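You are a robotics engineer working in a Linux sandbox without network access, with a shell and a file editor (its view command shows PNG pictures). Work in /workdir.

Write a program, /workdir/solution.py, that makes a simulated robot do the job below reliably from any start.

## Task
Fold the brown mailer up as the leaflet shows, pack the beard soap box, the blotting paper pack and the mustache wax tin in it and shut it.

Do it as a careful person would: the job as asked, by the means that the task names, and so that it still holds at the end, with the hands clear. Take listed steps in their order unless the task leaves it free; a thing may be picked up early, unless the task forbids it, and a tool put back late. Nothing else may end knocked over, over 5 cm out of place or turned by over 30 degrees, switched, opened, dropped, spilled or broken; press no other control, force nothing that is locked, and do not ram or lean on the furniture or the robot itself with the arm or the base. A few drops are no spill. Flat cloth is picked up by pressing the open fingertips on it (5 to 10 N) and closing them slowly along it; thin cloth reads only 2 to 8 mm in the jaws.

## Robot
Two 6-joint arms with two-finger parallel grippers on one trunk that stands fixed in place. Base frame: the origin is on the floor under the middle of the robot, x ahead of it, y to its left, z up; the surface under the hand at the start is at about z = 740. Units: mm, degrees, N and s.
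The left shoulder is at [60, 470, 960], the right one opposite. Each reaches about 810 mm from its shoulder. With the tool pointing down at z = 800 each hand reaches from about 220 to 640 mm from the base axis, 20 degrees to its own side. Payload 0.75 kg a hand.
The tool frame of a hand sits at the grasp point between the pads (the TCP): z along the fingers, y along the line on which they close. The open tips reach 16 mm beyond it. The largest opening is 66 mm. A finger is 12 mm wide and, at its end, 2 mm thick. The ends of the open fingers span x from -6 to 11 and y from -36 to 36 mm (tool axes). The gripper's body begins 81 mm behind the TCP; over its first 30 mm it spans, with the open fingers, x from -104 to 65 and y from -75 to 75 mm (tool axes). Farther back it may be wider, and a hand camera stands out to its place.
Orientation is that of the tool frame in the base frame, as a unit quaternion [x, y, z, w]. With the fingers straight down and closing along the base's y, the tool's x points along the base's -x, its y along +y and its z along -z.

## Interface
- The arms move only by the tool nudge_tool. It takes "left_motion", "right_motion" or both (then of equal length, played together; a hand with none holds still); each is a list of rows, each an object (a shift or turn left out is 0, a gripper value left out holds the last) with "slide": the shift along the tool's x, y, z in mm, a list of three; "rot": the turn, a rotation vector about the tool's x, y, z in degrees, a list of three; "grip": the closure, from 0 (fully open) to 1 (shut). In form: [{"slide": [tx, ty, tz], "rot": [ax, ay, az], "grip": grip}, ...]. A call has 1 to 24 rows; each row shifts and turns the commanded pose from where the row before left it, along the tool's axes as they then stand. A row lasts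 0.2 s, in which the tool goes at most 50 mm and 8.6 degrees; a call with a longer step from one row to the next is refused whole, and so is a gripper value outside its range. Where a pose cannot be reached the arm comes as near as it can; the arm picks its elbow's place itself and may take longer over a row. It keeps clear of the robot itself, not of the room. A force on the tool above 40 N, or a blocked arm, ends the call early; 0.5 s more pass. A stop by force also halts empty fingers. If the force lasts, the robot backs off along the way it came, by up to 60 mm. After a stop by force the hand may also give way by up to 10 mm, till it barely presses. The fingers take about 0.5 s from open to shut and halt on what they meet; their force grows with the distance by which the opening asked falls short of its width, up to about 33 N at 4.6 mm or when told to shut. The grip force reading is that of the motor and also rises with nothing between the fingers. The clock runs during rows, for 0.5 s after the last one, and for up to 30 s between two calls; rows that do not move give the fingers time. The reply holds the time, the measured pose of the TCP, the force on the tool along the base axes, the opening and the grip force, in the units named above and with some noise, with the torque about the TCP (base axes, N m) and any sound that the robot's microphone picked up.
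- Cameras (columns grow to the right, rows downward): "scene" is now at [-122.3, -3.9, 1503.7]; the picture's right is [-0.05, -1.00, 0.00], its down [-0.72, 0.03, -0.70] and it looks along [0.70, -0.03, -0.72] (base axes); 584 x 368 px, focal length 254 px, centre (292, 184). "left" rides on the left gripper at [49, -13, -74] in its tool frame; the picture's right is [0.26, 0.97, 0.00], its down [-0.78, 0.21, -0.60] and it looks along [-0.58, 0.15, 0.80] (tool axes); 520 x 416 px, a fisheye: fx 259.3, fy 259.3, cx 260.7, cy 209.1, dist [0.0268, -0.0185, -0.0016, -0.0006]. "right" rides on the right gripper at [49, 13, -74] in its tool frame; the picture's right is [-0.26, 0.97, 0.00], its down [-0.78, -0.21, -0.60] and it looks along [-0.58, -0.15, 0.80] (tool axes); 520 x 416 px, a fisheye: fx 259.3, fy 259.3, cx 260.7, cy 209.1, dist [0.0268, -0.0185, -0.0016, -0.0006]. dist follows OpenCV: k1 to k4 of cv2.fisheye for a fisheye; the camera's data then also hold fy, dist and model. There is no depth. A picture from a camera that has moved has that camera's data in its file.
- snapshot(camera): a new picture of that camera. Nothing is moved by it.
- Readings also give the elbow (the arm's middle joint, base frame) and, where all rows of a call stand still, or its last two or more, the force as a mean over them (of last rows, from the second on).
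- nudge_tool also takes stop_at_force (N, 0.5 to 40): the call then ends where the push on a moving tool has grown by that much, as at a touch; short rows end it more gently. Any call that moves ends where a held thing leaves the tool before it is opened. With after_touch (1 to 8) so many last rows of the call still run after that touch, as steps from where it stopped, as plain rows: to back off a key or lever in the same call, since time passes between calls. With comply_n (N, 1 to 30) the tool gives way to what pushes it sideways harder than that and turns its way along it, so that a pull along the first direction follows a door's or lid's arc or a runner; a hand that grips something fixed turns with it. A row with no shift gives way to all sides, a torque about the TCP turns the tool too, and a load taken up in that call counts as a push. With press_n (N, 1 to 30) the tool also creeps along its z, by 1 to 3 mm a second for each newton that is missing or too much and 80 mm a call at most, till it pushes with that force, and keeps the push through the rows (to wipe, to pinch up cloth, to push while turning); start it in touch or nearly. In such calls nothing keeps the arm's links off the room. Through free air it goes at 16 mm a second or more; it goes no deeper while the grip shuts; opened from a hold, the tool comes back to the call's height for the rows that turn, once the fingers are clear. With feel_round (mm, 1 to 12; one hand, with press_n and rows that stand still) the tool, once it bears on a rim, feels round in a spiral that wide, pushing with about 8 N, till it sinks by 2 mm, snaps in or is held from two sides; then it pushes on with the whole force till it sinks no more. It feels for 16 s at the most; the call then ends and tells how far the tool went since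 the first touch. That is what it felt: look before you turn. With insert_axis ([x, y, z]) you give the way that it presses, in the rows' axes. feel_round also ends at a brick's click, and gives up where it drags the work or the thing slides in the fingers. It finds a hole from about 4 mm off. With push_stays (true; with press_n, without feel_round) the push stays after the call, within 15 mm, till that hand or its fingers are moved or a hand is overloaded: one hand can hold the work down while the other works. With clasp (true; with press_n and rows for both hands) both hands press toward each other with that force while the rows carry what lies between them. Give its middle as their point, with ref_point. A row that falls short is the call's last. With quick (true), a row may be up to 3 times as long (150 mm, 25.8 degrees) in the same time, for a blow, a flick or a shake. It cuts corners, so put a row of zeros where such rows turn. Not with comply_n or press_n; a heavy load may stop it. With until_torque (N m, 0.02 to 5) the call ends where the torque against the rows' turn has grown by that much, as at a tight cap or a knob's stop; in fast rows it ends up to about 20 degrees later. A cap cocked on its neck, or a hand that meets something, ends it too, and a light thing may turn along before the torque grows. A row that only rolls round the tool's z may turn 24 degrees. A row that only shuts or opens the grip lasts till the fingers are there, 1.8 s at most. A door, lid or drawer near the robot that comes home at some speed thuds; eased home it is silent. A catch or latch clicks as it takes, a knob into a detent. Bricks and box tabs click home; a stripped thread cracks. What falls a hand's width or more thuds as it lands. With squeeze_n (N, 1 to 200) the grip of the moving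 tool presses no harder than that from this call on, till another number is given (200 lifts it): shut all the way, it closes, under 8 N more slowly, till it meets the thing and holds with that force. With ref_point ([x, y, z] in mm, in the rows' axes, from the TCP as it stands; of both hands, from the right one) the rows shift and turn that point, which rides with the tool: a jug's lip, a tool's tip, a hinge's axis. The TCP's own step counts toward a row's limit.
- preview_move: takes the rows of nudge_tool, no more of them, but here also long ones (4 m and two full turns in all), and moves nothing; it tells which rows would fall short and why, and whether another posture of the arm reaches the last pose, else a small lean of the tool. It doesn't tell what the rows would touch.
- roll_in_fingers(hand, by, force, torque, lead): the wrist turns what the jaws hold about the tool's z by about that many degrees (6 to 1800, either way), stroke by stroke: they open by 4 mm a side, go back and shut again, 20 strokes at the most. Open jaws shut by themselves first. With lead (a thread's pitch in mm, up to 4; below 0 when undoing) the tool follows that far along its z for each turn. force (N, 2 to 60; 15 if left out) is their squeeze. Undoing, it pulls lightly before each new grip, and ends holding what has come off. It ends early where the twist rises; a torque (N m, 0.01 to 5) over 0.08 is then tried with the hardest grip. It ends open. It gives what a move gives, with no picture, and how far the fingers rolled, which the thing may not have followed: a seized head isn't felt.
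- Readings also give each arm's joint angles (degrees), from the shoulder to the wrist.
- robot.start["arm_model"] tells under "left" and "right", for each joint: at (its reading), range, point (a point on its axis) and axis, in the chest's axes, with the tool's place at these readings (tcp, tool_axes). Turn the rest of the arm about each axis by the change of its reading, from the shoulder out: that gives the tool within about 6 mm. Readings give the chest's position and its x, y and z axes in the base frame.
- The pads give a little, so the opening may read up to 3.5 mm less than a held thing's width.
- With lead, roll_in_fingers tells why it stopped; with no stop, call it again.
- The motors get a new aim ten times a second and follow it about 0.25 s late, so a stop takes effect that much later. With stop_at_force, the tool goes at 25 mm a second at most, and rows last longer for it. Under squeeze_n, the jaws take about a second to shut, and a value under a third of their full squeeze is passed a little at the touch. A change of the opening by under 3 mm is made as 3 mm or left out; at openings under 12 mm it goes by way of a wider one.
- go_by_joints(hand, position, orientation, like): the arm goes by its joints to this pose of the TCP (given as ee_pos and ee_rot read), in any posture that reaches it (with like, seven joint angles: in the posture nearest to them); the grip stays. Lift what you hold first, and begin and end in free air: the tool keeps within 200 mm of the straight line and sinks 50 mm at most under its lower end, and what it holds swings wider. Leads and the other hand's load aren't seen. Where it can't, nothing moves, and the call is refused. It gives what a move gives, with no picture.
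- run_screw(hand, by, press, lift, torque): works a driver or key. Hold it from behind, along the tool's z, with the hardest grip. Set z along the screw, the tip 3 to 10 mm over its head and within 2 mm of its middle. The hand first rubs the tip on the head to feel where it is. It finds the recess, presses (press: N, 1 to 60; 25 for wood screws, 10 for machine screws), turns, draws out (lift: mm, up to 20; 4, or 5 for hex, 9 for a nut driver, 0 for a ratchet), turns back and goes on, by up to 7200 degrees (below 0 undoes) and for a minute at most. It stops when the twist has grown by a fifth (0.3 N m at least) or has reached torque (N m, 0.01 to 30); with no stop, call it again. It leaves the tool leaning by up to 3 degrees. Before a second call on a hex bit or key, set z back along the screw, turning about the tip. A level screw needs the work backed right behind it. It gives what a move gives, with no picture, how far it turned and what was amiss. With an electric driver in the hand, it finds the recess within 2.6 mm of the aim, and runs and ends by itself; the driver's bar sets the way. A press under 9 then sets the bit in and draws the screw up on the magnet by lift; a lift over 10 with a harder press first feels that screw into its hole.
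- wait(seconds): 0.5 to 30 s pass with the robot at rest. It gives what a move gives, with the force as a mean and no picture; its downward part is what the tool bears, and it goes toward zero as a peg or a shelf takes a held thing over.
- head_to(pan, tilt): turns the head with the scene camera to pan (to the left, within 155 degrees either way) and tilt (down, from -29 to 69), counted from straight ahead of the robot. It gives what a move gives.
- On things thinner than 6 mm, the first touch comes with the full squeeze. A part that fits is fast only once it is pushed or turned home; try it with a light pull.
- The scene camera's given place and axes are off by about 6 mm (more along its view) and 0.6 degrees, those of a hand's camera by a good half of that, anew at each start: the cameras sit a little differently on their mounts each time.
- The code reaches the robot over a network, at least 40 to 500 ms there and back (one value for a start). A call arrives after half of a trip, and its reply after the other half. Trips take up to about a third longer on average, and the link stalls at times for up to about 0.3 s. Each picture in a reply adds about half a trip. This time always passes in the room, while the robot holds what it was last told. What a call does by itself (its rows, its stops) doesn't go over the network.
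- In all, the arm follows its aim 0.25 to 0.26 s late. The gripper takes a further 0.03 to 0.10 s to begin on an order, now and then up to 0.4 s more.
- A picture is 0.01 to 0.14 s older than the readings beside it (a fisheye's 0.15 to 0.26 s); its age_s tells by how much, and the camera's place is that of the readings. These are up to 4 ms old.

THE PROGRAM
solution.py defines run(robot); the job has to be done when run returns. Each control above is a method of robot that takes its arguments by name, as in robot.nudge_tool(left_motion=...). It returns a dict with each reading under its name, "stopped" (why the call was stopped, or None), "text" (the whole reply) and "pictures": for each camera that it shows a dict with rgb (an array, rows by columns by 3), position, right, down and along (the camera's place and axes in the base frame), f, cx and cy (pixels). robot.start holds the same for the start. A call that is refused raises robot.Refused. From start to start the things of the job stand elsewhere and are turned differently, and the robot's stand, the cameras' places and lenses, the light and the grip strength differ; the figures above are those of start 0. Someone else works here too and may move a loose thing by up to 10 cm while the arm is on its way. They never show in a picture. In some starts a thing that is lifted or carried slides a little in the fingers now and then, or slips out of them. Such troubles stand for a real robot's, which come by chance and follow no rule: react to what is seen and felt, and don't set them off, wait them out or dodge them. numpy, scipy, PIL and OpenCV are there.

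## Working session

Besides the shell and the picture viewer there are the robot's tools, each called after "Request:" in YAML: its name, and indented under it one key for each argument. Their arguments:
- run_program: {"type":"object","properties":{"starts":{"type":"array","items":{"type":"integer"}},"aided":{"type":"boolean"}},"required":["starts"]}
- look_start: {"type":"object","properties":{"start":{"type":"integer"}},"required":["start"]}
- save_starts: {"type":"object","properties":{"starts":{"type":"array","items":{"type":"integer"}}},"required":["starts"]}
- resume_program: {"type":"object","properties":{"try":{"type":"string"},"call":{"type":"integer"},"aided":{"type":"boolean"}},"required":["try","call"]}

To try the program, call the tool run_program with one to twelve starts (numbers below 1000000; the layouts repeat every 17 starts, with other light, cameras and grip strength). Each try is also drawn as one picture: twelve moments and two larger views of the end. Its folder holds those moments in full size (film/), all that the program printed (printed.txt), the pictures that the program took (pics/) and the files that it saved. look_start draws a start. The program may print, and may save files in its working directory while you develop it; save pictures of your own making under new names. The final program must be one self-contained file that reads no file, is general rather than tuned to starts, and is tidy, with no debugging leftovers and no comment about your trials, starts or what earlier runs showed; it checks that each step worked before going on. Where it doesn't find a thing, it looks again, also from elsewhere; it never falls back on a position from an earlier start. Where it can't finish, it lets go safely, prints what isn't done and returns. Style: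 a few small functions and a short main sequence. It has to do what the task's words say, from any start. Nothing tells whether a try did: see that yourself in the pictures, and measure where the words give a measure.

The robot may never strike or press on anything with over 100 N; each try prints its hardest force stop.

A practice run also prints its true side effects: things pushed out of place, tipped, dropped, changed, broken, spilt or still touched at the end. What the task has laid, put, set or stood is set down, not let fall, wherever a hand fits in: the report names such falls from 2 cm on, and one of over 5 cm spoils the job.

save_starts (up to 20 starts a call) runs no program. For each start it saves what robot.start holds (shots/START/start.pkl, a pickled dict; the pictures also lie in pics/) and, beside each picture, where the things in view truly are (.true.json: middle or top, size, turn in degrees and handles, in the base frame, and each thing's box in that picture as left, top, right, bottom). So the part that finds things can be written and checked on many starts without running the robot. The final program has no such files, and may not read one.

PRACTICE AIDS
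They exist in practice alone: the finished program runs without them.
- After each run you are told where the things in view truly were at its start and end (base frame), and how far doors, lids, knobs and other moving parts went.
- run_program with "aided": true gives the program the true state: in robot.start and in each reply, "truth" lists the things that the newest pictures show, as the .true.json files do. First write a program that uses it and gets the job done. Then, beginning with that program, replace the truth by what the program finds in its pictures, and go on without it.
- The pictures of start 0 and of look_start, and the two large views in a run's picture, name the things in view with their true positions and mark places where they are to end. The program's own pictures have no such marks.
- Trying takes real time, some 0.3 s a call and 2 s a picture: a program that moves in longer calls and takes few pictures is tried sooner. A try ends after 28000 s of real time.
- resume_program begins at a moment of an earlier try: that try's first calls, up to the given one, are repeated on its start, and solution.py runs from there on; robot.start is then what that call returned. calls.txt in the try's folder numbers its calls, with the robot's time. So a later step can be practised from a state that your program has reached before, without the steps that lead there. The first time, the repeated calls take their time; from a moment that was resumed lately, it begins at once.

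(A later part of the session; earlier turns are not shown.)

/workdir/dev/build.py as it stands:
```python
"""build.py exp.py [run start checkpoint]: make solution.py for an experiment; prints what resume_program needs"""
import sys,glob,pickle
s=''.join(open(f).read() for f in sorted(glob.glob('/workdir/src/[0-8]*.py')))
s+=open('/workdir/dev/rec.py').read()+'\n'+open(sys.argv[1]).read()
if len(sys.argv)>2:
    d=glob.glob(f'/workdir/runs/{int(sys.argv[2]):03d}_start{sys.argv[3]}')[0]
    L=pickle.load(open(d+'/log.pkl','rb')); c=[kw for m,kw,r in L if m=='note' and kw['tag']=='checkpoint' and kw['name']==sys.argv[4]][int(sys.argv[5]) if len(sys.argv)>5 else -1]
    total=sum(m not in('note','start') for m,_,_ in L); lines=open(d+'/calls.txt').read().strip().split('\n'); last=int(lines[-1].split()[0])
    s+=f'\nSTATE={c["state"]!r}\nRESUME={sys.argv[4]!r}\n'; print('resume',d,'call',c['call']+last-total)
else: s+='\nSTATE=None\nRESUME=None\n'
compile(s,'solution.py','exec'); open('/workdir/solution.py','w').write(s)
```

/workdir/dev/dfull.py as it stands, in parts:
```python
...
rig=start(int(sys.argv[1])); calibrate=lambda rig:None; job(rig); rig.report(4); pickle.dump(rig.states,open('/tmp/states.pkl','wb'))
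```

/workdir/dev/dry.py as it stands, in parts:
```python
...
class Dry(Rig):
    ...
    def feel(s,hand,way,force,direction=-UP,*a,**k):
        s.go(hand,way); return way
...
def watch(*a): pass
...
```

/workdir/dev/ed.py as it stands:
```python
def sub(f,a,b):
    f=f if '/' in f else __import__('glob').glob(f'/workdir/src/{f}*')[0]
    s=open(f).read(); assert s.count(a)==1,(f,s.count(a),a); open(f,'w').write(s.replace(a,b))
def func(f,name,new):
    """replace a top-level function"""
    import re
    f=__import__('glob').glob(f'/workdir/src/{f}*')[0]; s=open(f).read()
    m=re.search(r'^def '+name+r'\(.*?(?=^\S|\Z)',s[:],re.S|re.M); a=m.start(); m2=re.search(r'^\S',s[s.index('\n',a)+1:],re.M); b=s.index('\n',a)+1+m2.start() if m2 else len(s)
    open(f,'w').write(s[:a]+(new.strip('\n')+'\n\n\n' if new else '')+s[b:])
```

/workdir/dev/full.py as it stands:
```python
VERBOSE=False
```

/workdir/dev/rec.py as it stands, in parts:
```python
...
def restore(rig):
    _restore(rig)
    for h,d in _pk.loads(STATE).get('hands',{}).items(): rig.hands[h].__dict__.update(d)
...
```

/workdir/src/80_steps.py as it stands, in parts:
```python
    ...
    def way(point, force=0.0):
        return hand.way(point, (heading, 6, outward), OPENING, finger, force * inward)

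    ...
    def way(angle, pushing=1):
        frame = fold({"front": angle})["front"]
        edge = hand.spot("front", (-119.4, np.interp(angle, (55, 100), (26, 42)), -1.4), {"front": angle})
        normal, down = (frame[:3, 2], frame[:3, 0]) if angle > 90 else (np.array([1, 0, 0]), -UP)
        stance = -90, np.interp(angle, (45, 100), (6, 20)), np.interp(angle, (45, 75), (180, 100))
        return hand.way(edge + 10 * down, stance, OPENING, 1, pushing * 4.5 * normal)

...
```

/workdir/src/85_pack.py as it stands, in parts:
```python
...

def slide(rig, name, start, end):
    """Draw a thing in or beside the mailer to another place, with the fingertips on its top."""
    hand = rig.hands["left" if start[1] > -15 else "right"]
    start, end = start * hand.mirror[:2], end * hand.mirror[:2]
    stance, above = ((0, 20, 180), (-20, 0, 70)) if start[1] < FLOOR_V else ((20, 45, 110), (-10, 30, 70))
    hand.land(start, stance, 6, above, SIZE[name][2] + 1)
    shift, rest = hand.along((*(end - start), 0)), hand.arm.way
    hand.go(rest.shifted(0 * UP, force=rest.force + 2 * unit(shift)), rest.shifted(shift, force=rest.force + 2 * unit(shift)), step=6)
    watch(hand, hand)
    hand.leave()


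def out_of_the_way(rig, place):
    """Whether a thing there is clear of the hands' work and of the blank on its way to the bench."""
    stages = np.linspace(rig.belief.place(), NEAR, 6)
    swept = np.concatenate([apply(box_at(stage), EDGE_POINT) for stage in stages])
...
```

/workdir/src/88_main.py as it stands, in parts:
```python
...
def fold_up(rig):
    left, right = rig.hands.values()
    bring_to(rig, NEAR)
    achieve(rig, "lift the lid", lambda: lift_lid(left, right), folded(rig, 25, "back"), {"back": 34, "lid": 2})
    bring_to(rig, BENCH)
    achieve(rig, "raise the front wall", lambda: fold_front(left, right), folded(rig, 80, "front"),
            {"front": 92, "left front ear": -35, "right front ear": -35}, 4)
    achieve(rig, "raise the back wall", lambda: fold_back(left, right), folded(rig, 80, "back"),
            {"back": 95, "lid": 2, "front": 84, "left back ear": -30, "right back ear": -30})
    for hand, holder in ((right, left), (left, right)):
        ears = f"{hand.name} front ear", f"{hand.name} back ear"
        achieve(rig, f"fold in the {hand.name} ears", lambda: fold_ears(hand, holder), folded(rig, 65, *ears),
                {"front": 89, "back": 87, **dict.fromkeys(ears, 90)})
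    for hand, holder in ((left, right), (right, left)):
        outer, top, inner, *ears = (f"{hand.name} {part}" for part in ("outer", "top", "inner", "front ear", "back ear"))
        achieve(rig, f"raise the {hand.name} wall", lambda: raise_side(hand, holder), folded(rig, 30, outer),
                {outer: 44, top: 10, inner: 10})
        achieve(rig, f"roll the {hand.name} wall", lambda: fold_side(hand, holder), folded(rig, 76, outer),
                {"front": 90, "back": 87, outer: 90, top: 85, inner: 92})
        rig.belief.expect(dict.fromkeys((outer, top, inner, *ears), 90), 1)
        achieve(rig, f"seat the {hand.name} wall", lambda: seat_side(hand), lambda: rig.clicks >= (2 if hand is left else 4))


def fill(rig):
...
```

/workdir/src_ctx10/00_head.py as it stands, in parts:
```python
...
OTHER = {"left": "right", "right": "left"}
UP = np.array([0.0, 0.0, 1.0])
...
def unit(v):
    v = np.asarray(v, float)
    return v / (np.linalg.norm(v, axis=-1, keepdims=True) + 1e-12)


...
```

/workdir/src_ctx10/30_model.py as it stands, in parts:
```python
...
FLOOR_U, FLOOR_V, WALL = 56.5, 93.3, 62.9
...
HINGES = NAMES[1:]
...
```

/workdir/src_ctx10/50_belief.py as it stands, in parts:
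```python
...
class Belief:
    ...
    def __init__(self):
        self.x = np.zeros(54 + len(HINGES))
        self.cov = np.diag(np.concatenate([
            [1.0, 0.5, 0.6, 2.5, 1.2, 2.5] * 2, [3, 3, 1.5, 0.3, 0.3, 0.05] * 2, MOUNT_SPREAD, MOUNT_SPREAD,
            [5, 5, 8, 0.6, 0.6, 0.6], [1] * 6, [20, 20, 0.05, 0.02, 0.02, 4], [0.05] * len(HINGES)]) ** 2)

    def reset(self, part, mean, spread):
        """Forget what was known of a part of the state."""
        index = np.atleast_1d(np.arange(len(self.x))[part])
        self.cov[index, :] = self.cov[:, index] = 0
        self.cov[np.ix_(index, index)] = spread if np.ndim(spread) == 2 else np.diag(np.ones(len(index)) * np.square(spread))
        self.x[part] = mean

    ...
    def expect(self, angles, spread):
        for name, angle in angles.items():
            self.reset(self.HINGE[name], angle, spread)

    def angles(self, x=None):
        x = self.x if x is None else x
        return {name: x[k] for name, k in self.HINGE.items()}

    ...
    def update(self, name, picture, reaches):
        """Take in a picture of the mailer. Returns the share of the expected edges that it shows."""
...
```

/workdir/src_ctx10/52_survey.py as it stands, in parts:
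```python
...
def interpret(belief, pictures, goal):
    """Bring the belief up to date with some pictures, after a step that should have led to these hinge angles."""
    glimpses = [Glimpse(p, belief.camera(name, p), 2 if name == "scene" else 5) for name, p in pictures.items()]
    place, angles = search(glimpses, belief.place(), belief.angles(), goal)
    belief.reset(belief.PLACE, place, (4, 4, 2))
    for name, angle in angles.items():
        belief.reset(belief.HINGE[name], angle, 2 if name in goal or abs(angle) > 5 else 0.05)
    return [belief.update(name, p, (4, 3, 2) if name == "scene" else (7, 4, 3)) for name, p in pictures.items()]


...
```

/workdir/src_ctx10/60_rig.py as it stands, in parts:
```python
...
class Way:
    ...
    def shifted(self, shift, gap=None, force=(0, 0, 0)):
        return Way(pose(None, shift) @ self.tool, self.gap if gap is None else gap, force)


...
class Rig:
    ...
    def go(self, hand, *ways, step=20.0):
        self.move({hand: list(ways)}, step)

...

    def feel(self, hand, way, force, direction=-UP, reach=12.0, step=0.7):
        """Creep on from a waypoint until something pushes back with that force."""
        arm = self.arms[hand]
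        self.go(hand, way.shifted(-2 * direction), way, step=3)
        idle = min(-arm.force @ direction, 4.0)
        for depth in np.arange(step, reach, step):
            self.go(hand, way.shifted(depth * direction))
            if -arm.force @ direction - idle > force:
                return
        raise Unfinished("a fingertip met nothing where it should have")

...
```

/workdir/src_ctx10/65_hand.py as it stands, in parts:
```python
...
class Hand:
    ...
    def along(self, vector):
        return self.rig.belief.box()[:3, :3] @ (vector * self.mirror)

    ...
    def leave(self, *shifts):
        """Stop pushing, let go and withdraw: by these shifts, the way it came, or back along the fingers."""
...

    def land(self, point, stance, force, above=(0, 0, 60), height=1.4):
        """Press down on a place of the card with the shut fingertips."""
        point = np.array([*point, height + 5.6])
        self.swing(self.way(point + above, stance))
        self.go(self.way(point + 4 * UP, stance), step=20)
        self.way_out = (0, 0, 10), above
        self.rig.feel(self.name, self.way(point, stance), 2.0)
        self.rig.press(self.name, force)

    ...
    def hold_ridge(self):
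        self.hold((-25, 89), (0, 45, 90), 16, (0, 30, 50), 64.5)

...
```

Request:
resume_program:
  try: "051_start46"
  call: 874
  aided: true

```text
start 46: the program ran to its end; ended at 1572 s after 75 calls; force stops 0; side effects: none; picture: runs/055_start46/film.png
truly, at the start (base frame, mm): brown mailer middle [374.0, -102.0, 741.0], turned -126.0 degrees; beard soap box middle [598.0, 322.0, 750.0], turned 32.0 degrees; brown mailer inside top [377.0, -104.0, 743.0], turned -126.0 degrees; blotting paper pack middle [647.0, 126.0, 749.0], turned -45.0 degrees; mustache wax tin middle [433.0, -463.0, 749.0], turned -66.0 degrees; brown mailer right back ear middle [376.0, -246.0, 741.0], turned to 0.0 degrees (shut 90.0, open 0.0); brown mailer right outer wall middle [300.0, -203.0, 741.0], turned to -0.0 degrees (shut 90.0, open 0.0); brown mailer back wall middle [445.0, -154.0, 741.0], turned to -0.0 degrees (shut 90.0, open 0.0); brown mailer right wall top middle [280.0, -231.0, 741.0], turned to 0.0 degrees (shut 90.0, open 0.0); brown mailer right lid wing middle [453.0, -290.0, 741.0], turned to 0.0 degrees (shut 90.0, open 0.0); brown mailer right inner wall middle [259.0, -259.0, 741.0], turned to 0.0 degrees (shut 90.0, open 0.0); brown mailer right front ear middle [236.0, -144.0, 741.0], turned to -0.0 degrees (shut 90.0, open 0.0); brown mailer lid middle [515.0, -205.0, 741.0], turned to -0.0 degrees (shut 90.0, open 0.0); brown mailer front wall middle [303.0, -50.0, 741.0], turned to 0.0 degrees (shut 90.0, open 0.0); brown mailer left back ear middle [511.0, -60.0, 741.0], turned to 0.0 degrees (shut 90.0, open 0.0); brown mailer left front ear middle [371.0, 42.0, 741.0], turned to -0.0 degrees (shut 90.0, open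 0.0)
truly, at the end (base frame, mm): brown mailer middle [354.0, 17.0, 742.0], turned -88.0 degrees; beard soap box middle [349.0, 71.0, 753.0], turned 4.0 degrees; brown mailer inside top [358.0, 17.0, 743.0], turned -88.0 degrees; blotting paper pack middle [380.0, 372.0, 749.0], turned -64.0 degrees; mustache wax tin middle [380.0, -114.0, 749.0], turned 14.0 degrees; brown mailer left lid wing middle [400.0, 123.0, 859.0], turned to 0.5 degrees (shut 90.0, open 0.0); brown mailer right lid wing middle [407.0, -87.0, 859.0], turned to -1.3 degrees (shut 90.0, open 0.0); brown mailer left wall top middle [351.0, 107.0, 805.0], turned to 88.4 degrees (shut 90.0, open 0.0); brown mailer right wall top middle [356.0, -74.0, 804.0], turned to 94.9 degrees (shut 90.0, open 0.0); brown mailer tuck flap middle [393.0, 18.0, 941.0], turned to -0.3 degrees (shut 90.0, open 0.0); brown mailer left outer wall middle [351.0, 110.0, 773.0], turned to 89.6 degrees (shut 90.0, open 0.0); brown mailer right outer wall middle [357.0, -77.0, 773.0], turned to 89.6 degrees (shut 90.0, open 0.0); brown mailer left inner wall middle [351.0, 103.0, 774.0], turned to 90.9 degrees (shut 90.0, open 0.0); brown mailer right inner wall middle [356.0, -70.0, 773.0], turned to 84.5 degrees (shut 90.0, open 0.0); brown mailer lid middle [404.0, 18.0, 859.0], turned to 7.9 degrees (shut 90.0, open 0.0); brown mailer front wall middle [297.0, 15.0, 773.0], turned to 89.7 degrees (shut 90.0, open 0.0)
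truly, parts that move: brown mailer right back ear turns from 90 (shut) to 0 (open) degrees: 0 at the start, 0 to 0 on the way, 0 at the end; brown mailer right outer wall turns from 90 (shut) to 0 (open) degrees: -0 at the start, -0 to 89.6 on the way, 89.6 at the end; brown mailer back wall turns from 90 (shut) to 0 (open) degrees: -0 at the start, -0 to 89.5 on the way, 89.5 at the end; brown mailer right wall top turns from 90 (shut) to 0 (open) degrees: 0 at the start, 0 to 94.9 on the way, 94.9 at the end; brown mailer right lid wing turns from 90 (shut) to 0 (open) degrees: 0 at the start, -1.4 to 0 on the way, -1.3 at the end; brown mailer right inner wall turns from 90 (shut) to 0 (open) degrees: 0 at the start, 0 to 98.5 on the way, 84.5 at the end; brown mailer right front ear turns from 90 (shut) to 0 (open) degrees: -0 at the start, -0 to -0 on the way, -0 at the end; brown mailer lid turns from 90 (shut) to 0 (open) degrees: -0 at the start, -0 to 11.7 on the way, 7.9 at the end
```

```bash
cd /workdir; dev/ss 55 46 | cut -c1-220
```

```text
/workdir/runs/055_start46
[2] shares 0.8 0.78 0.7 err [ 1.1 -0.7 -0.2] right top 81(90) right inner 98(90) lid 12(4)
[2] things beard [-0. 50. 12.] yaw 1 tilt 0 blott [ 64. 352.   8.] yaw -66 tilt 0 musta [  20. -134.    8.] yaw 12 tilt 0
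[4] shares 0.75 0.79 err [ 1.  -1.2 -0.5] lid 12(4) back 89(95)
[4] | want [ 0 35 24] off [-0.  -0.5  0.2] gap 0 F [-2  4  2] [-2  4  2]
[5] things beard [-1. 37. 12.] yaw 1 tilt 0 blott [ 65. 354.   8.] yaw -66 tilt 0 musta [  21. -132.    8.] yaw 12 tilt 0
[5] | want [ 0 60 24] off [-1.8  2.2 -0.2] gap 0 F [ 3 -4  4] [ 3 -4  4]
[6] things beard [-3. 55. 12.] yaw 2 tilt 0 blott [ 65. 354.   8.] yaw -66 tilt 0 musta [  21. -132.    8.] yaw 12 tilt 0
[6] | want [ 34 352  20] off [0.1 0.3 0.3] gap 0 F [ 1 -2 -1] [ 1 -2 -1]
[7] things beard [-3. 54. 11.] yaw 2 tilt 0 blott [ 38. 354.   7.] yaw -66 tilt 0 musta [  21. -132.    7.] yaw 12 tilt 0
```

```bash
cd /workdir; python3 - <<'EOF'
import sys; sys.path.insert(0,'dev')
from ed import *
func('85','slide','''
def slide(rig, name, start, end):
    """Draw a thing in or beside the mailer to another place, with the fingertips on its top."""
    side = "left" if start[1] > -15 else "right"
    hand, stance, above = rig.hands[side], (20, 45, 110), (-10, 30, 50)
    if abs(start[1]) < FLOOR_V:
        rig.hands[OTHER[side]].hold_ridge()
        stance, above = (0, 20, 180), (-15, 0, 50)
    start, end = start * hand.mirror[:2], end * hand.mirror[:2]
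    hand.land(start, stance, 8, above, height=42, reach=38)
    shift, rest = hand.along((*(end - start), 0)), hand.arm.way
    hand.go(rest.shifted(shift, force=rest.force + 0.5 * unit(shift)), step=6)
    watch(hand, hand)
    hand.leave((0, 0, 30), above)
''')
sub('65',"above=(0, 0, 60), height=1.4):\n        \"\"\"Press","above=(0, 0, 60), height=1.4, reach=12.0):\n        \"\"\"Press")
sub('65',"self.rig.feel(self.name, self.way(point, stance), 2.0)","self.rig.feel(self.name, self.way(point, stance), 2.0, reach)")
sub('60','''def feel(self, hand, way, force, direction=-UP, reach=12.0, step=0.7):
        """Creep on from a waypoint until something pushes back with that force."""
        arm = self.arms[hand]
        self.go(hand, way.shifted(-2 * direction), way, step=3)
        idle = min(-arm.force @ direction, 4.0)
        for depth in np.arange(step, reach, step):
            self.go(hand, way.shifted(depth * direction))
            if -arm.force @ direction - idle > force:
''','''def feel(self, hand, way, force, reach=12.0, step=0.7):
        """Creep down from a waypoint until something pushes back with that force."""
        arm = self.arms[hand]
        self.go(hand, way.shifted(2 * UP), way, step=3)
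        idle = min(arm.force[2], 4.0)
        for depth in np.arange(step, reach, step):
            self.go(hand, way.shifted(-depth * UP))
            if arm.force[2] - idle > force:
''')
sub('50',"        self.x = np.zeros(54 + len(HINGES))\n","        self.x, self.locked = np.zeros(54 + len(HINGES)), {}\n")
sub('52','''        belief.reset(belief.HINGE[name], angle, 2 if name in goal or abs(angle) > 5 else 0.05)
''','''        belief.reset(belief.HINGE[name], angle, 2 if name in goal or name == "lid" or abs(angle) > 5 else 0.05)
    belief.expect(belief.locked, 0.3)
''')
sub('88','''lambda: rig.clicks >= (2 if hand is left else 4))
''','''lambda: rig.clicks >= (2 if hand is left else 4))
        rig.belief.locked.update(dict.fromkeys(("front", "back", outer, *ears), 89.5))
''')
EOF
grep -n "feel(" src/*.py; sed -i 's/st=dict(x=rig.belief.x,cov=rig.belief.cov,arms={h:{k:(v.__dict__ if k==.way. else v) for k,v in a.__dict__.items() if k!=.belief.} for h,a in rig.arms.items()},$/st=dict(locked=rig.belief.locked,x=rig.belief.x,cov=rig.belief.cov,arms={h:{k:(v.__dict__ if k=="way" else v) for k,v in a.__dict__.items() if k!="belief"} for h,a in rig.arms.items()},/; s/^    _restore(rig)$/    _restore(rig); rig.belief.locked=_pk.loads(STATE).get("locked",{})/' dev/rec.py; grep -n "locked" dev/rec.py | cut -c1-80; cat dev/dfull.py; cat dev/df; sed -n 1,60p dev/dry.py
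```

```text
src/60_rig.py:176:    def feel(self, hand, way, force, reach=12.0, step=0.7):
src/65_hand.py:78:        self.rig.feel(self.name, self.way(point, stance), 2.0, reach)
src/80_steps.py:76:        rig.feel(hand.name, way(edge - clearance * inward + 4 * UP), 2.0)
src/80_steps.py:309:    rig.feel(hand.name, way, 3.0)
src/85_pack.py:102:    rig.feel(hand, way.shifted(8 * UP), 3.0, reach=20, step=1.2)
98:    st=dict(locked=rig.belief.locked,x=rig.belief.x,cov=rig.belief.cov,arms={
103:    _restore(rig); rig.belief.locked=_pk.loads(STATE).get("locked",{})
exec(open('/workdir/dev/dry.py').read())
rig=start(int(sys.argv[1])); calibrate=lambda rig:None; job(rig); rig.report(4); pickle.dump(rig.states,open('/tmp/states.pkl','wb'))
#!/bin/bash
sed 's/[lr]:\(tip\|f\)[+-]\/\([LR]\(front ear\|back ear\|inner\|top\|outer\|wing\)\|front\|back\|lid\|tuck\|floor\) [0-9]*@[0-9]*,\? \?//g' | grep -v '^ *$'
"""Dry run: a fake robot that follows the waypoints, with clearances to the card, table, platform and other hand."""
exec(open('/workdir/dev/lib.py').read())
from scipy.spatial import ConvexHull,cKDTree
from scipy.ndimage import distance_transform_edt as edt
def bx(x,y,z): return np.array([(a,b,c) for a in x for b in y for c in z],float)
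FING=np.array([(x,y,16.5) for x in(-1.5,7.5) for y in(0,2)]+[(-25,y,-43) for y in(0,25)]+[(19,0,-30),(19,21,-30),(27,1,-50),(27,25,-50)]+[(x,y,-72) for x in(-19,19) for y in(6.5,25)],float)
def hulls(hand,gap):
    s=SIDE[hand]
    return {'f+':FING+(0,gap/2,0),'f-':(FING+(0,gap/2,0))*(1,-1,1),'rail':bx((-17,17),(-74,74),(-72,-97)),'d405':bx((-112,-65),(-35,35),(-97,-137)),
      'motor':bx((-65,12),(-20,20),(-97,-135)),'eye':bx((43,67),(-13*s-12,-13*s+12),(-70,-94)),'stalk':bx((17,45),(-13*s-6,-13*s+6),(-80,-97)),'wrist':bx((-35,35),(-35,35),(-135,-230))}
def surf(V,d):
    H=ConvexHull(V); out=[]
    for t in V[H.simplices]:
        n=int(max(np.linalg.norm(t-np.roll(t,1,0),axis=1))/d)+1
        out+=[t[0]+(t[1]-t[0])*i/n+(t[2]-t[0])*j/n for i in range(n+1) for j in range(n+1-i)]
    out=np.array(out); _,k=np.unique(np.round(out/d*1.3),axis=0,return_index=True); return np.vstack([out[k],V])
_C={}
def cloud(hand,gap):
    key=(hand,round(gap))
    if key not in _C:
        d={}
        for n,V in hulls(hand,round(gap)).items():
            p=surf(V,2.5 if n[0]=='f' else 5)
            if n[0]=='f': d['tip'+n[1]]=p[p[:,2]>6]; d[n]=p[p[:,2]<=6]
            else: d[n]=p
        _C[key]=(list(d),np.vstack(list(d.values())),np.concatenate([[k]*len(p) for k,p in enumerate(d.values())]))
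    return _C[key]
def _sd(n):
    m=np.zeros((1000,1200),np.uint8); cv2.fillPoly(m,[np.round((np.array(PANELS[n][3])+(300,250))*16).astype(np.int32)],1,shift=3); return (edt(m==0)/2).astype(np.float32)
SD={n:_sd(n) for n in NAMES}
def panel_dist(n,T,P):
    p=apply(inv(T),P); c=np.round((p[:,:2]+(300,250))*2).astype(int); cc=np.clip(c,0,(1199,999))
    return np.hypot(SD[n][cc[:,1],cc[:,0]]+np.abs(c-cc).sum(1)/2,np.maximum(np.abs(p[:,2])-CARD/2,0))
def clearances(state,hand):
    """{(part, thing): distance}"""
    tool,gap=state[hand]; names,P,lab=cloud(hand,gap); P=apply(tool,P); out={}
    def add(thing,d):
        if d.min()<30:
            for k in np.unique(lab[d<30]): out[names[k],thing]=d[lab==k].min()
    poses=fold(state['angles'])
    for n in NAMES:
        T=state['box']@poses[n]
        if n!='floor' and abs(T[2,2]-1)<1e-4 and abs(T[2,3]-741.4)<.5: continue
        add(n,panel_dist(n,T,P))
    add('table',P[:,2]-TABLE); add('platform',np.hypot(np.maximum(P[:,0]-175,0),np.maximum(np.abs(P[:,2]-825)-9,0)))
    add('leaflet',(590+.68*(P[:,2]-740)-P[:,0])*.83)
    t2,g2=state[OTHER[hand]]
    if np.linalg.norm(t2[:3,3]-tool[:3,3])<420:
        d=cKDTree(apply(t2,cloud(OTHER[hand],g2)[1][::3])).query(P,distance_upper_bound=45)[0]; add('other+25',d-25)
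    return out
def draw(state,az=200,el=30,size=(400,330),scale=0.85,centre=(0,0,70)):
    R=ry(el)@rz(-az); B=inv(state['box']); faces=[]
    poses=fold(state['angles'])
    for n in NAMES:
        o=np.array(PANELS[n][3],float); T=poses[n]; faces.append((apply(T,np.c_[o,0*o[:,0]]),np.array([205,160,105]),T[:3,2],-500 if abs(T[2,2]-1)<1e-3 and abs(T[2,3])<.5 else 0))
    for h in SIDE:
        tool,gap=state[h]
        for V in hulls(h,gap).values():
            V=apply(B@tool,V); H=ConvexHull(V)
            for t,e in zip(V[H.simplices],H.equations):
```

```bash
cd /workdir; export OMP_NUM_THREADS=1 OPENBLAS_NUM_THREADS=1; python3 - <<'EOF'
import sys; sys.path.insert(0,'dev')
from ed import *
sub('52','''        belief.reset(belief.HINGE[name], angle, 2 if name in goal or name == "lid" or abs(angle) > 5 else 0.05)
''','''        loose = name in goal or abs(angle) > 5 or name == "lid" and angles["back"] > 5
        belief.reset(belief.HINGE[name], angle, 2 if loose else 0.05)
''')
EOF
sed -n 60,140p dev/dry.py; python3 -m pyflakes --version 2>/dev/null
```

```text
            for t,e in zip(V[H.simplices],H.equations):
                if (R@e[:3])[0]>0: faces.append((t,np.array([90,110,170] if h=='left' else [90,160,110]),e[:3],0))
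    im=np.full((size[1],size[0],3),250,np.uint8); zb=np.full(im.shape[:2],-1e9); yy,xx=np.mgrid[:size[1],:size[0]]
    for V,col,n,bias in faces:
        p=(V-centre)@R.T; q=np.c_[size[0]/2+p[:,1]*scale,size[1]/2-p[:,2]*scale]; nn=R@n
        if abs(nn[0])<1e-3: nn[0]=1e-3
        m=np.zeros(im.shape[:2],np.uint8); pts=[np.round(q*4).astype(np.int32)]; cv2.fillPoly(m,pts,1,shift=2)
        if len(V)>3: cv2.polylines(m,pts,True,2,1,shift=2)
        w=np.nonzero(m); dep=np.clip(p[0,0]-(nn[1]*(xx[w]-q[0,0])-nn[2]*(yy[w]-q[0,1]))/scale/nn[0],p[:,0].min(),p[:,0].max()); ok=dep>zb[w]
        w=(w[0][ok],w[1][ok]); zb[w]=dep[ok]; im[w]=(col*(0.65+0.35*abs(n@unit([-.3,.5,.8]))))[None]*np.where(m[w]==2,.5,1)[:,None]
    return im
class Dry(Rig):
    def __init__(s,box=(300,0,0),angles={}):
        s.belief=Belief(); s.belief.x[s.belief.BOX]=box[0],box[1],0,0,0,box[2]; s.belief.expect(angles,1); s.states=[]; s.label=''; s.base='floor'
        s.arms={h:Arm(h,s.belief,s._reply({k:post(k) for k in SIDE})) for h in SIDE}; s.hands={h:Hand(s,h) for h in SIDE}; s.carrying=False
    def _reply(s,ways):
        r={}
        for h,w in ways.items(): r.update({h+'_ee_rot':Rotation.from_matrix(w.tool[:3,:3]).as_quat(),h+'_ee_pos':w.tool[:3,3],h+'_finger_gap':w.gap,h+'_ft_force':[0,0,0]})
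        return r
    def move(s,paths,step=20):
        for ways in zip(*paths.values()):
            starts=[s.arms[h].way for h in paths]; n=max(s.row_count(a,b,8) for a,b in zip(starts,ways)); a0=s.belief.angles(); a1=dict(a0)
            for w in ways: a1.update(getattr(w,'angles',{})); s.base=getattr(w,'base',s.base)
            for t in np.arange(1,n+1)/n:
                for h,a,b in zip(paths,starts,ways): s.arms[h].way=a.toward(b,t)
                s.states.append(dict(label=s.label,moving=list(paths),end=t==1,angles=(A:={k:a0[k]+(a1[k]-a0[k])*t for k in a0}),box=s.belief.box()@inv(fold(A)[s.base]),**{h:(s.arms[h].way.tool,s.arms[h].way.gap) for h in SIDE}))
            s.belief.expect(a1,1)
        s.take(s._reply({h:s.arms[h].way for h in SIDE}))
    def settle(s,*a,**k): pass
    def press(s,*a,**k): pass
    def pause(s,t): pass
    def jump(s,*a): pass
    def listen(s,r): return r
    clicks=0
    def grip(s,hand,gap): s.clicks+=1; s.go(hand,s.arms[hand].way.shifted(0*UP,gap)); s.arms[hand].gap=max(gap,2.8); return max(gap,2.8)
    def look(s,*a,**k): return 1
    def feel(s,hand,way,force,direction=-UP,*a,**k):
        s.go(hand,way); return way
    def report(s,limit=8,only=None):
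        for label in dict.fromkeys(st['label'] for st in s.states):
            if only and not any(label.startswith(o) for o in only): continue
            worst={}; Q={h:[] for h in SIDE}
            for i,st in enumerate(s.states):
                if st['label']!=label: continue
                for h in SIDE:
                    q=inverse(h,st[h][0]); w=np.linalg.norm(apply(st[h][0],(0,0,-HAND))-shoulder(h))
                    if h in st['moving']: Q[h].append([w,*q])
                    for (part,thing),d in clearances(st,h).items():
                        k=(h[0]+':'+part,thing)
                        if d<(22 if thing in('platform','leaflet') else limit) and d<worst.get(k,(99,))[0]-.01: worst[k]=(d,i)
            ids=[i for i,st in enumerate(s.states) if st['label']==label]
            txt=f'{label} [{ids[0]}-{ids[-1]}]'
            for h,q in Q.items():
                if q: q=np.array(q); txt+=f' {h[0]}: reach {q[:,0].max():.0f} j2 {q[:,2].max():.0f} roll {q[:,4].min():.0f}..{q[:,4].max():.0f} bend {q[:,5].min():.0f}..{q[:,5].max():.0f} twist {q[:,6].min():.0f}..{q[:,6].max():.0f}'+(' ELBOW' if q[:,3].max()>172 else '')
            print(txt); w=[f'{k[0]}/{k[1].replace("left ","L").replace("right ","R")} {d:.0f}@{i}' for k,(d,i) in worst.items() if not(k[1] in('table','floor') and d>-1.5 and ('tip' in k[0] or d>2 and ':f' in k[0]))]
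            if w: print('    ',', '.join(w))
    def show(s,ids,views=((200,30),),cols=4,**k): sheet([draw(s.states[i],a,e,**k) for a,e in views for i in ids],cols=cols,labels=list(ids)*len(views))
_last=[None]; _spot=Hand.spot; _way=Hand.way
def _spot2(s,panel,point,angles): _last[0]=dict(angles,base='floor'); return _spot(s,panel,point,angles)
Hand.spot=_spot2
def _way2(s,*a,**k):
    w=_way(s,*a,**k)
    if _last[0] is not None: w.base=_last[0].pop('base'); w.angles={n.replace('left',s.name):v for n,v in _last[0].items()}; _last[0]=None
    return w
Hand.way=_way2
def mark(rig,label,*a,**k): rig.label=f'{label}#{len(rig.states)}'
def say(*a): pass
def survey(rig,goal=None): rig.base="floor"; rig.belief.expect(goal or {},1)
def now(*a): return []
def joint_margin(hand,tool):
    q=inverse(hand,tool); w=np.linalg.norm(apply(tool,(0,0,-HAND))-shoulder(hand))
    return min((590-w)/2,2*(66-q[1]),q[4]-20,170-abs(q[3]),170-abs(q[5]),(170-q[2]))
def search(rig,ids,hand,points,headings=range(-180,180,15),leans=(0,15,25,35,45),towards=(45,60,75,90,105,120,135),gap=0,top=8,skip=('tip',)):
    """the best stances for a hand that stands still through these states"""
    H=Hand(rig,hand); out=[]
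    for p in points:
        for hd in headings:
            for ln in leans:
                for tw in (towards if ln else (90,)):
                    w=_way(H,np.array([*p,1.4][:3],float),(hd,ln,tw),gap); jm=joint_margin(hand,w.tool)
                    if jm<0: continue
```

```bash
cd /workdir; python3 dev/build.py dev/full.py
```

```text
(no output)
```

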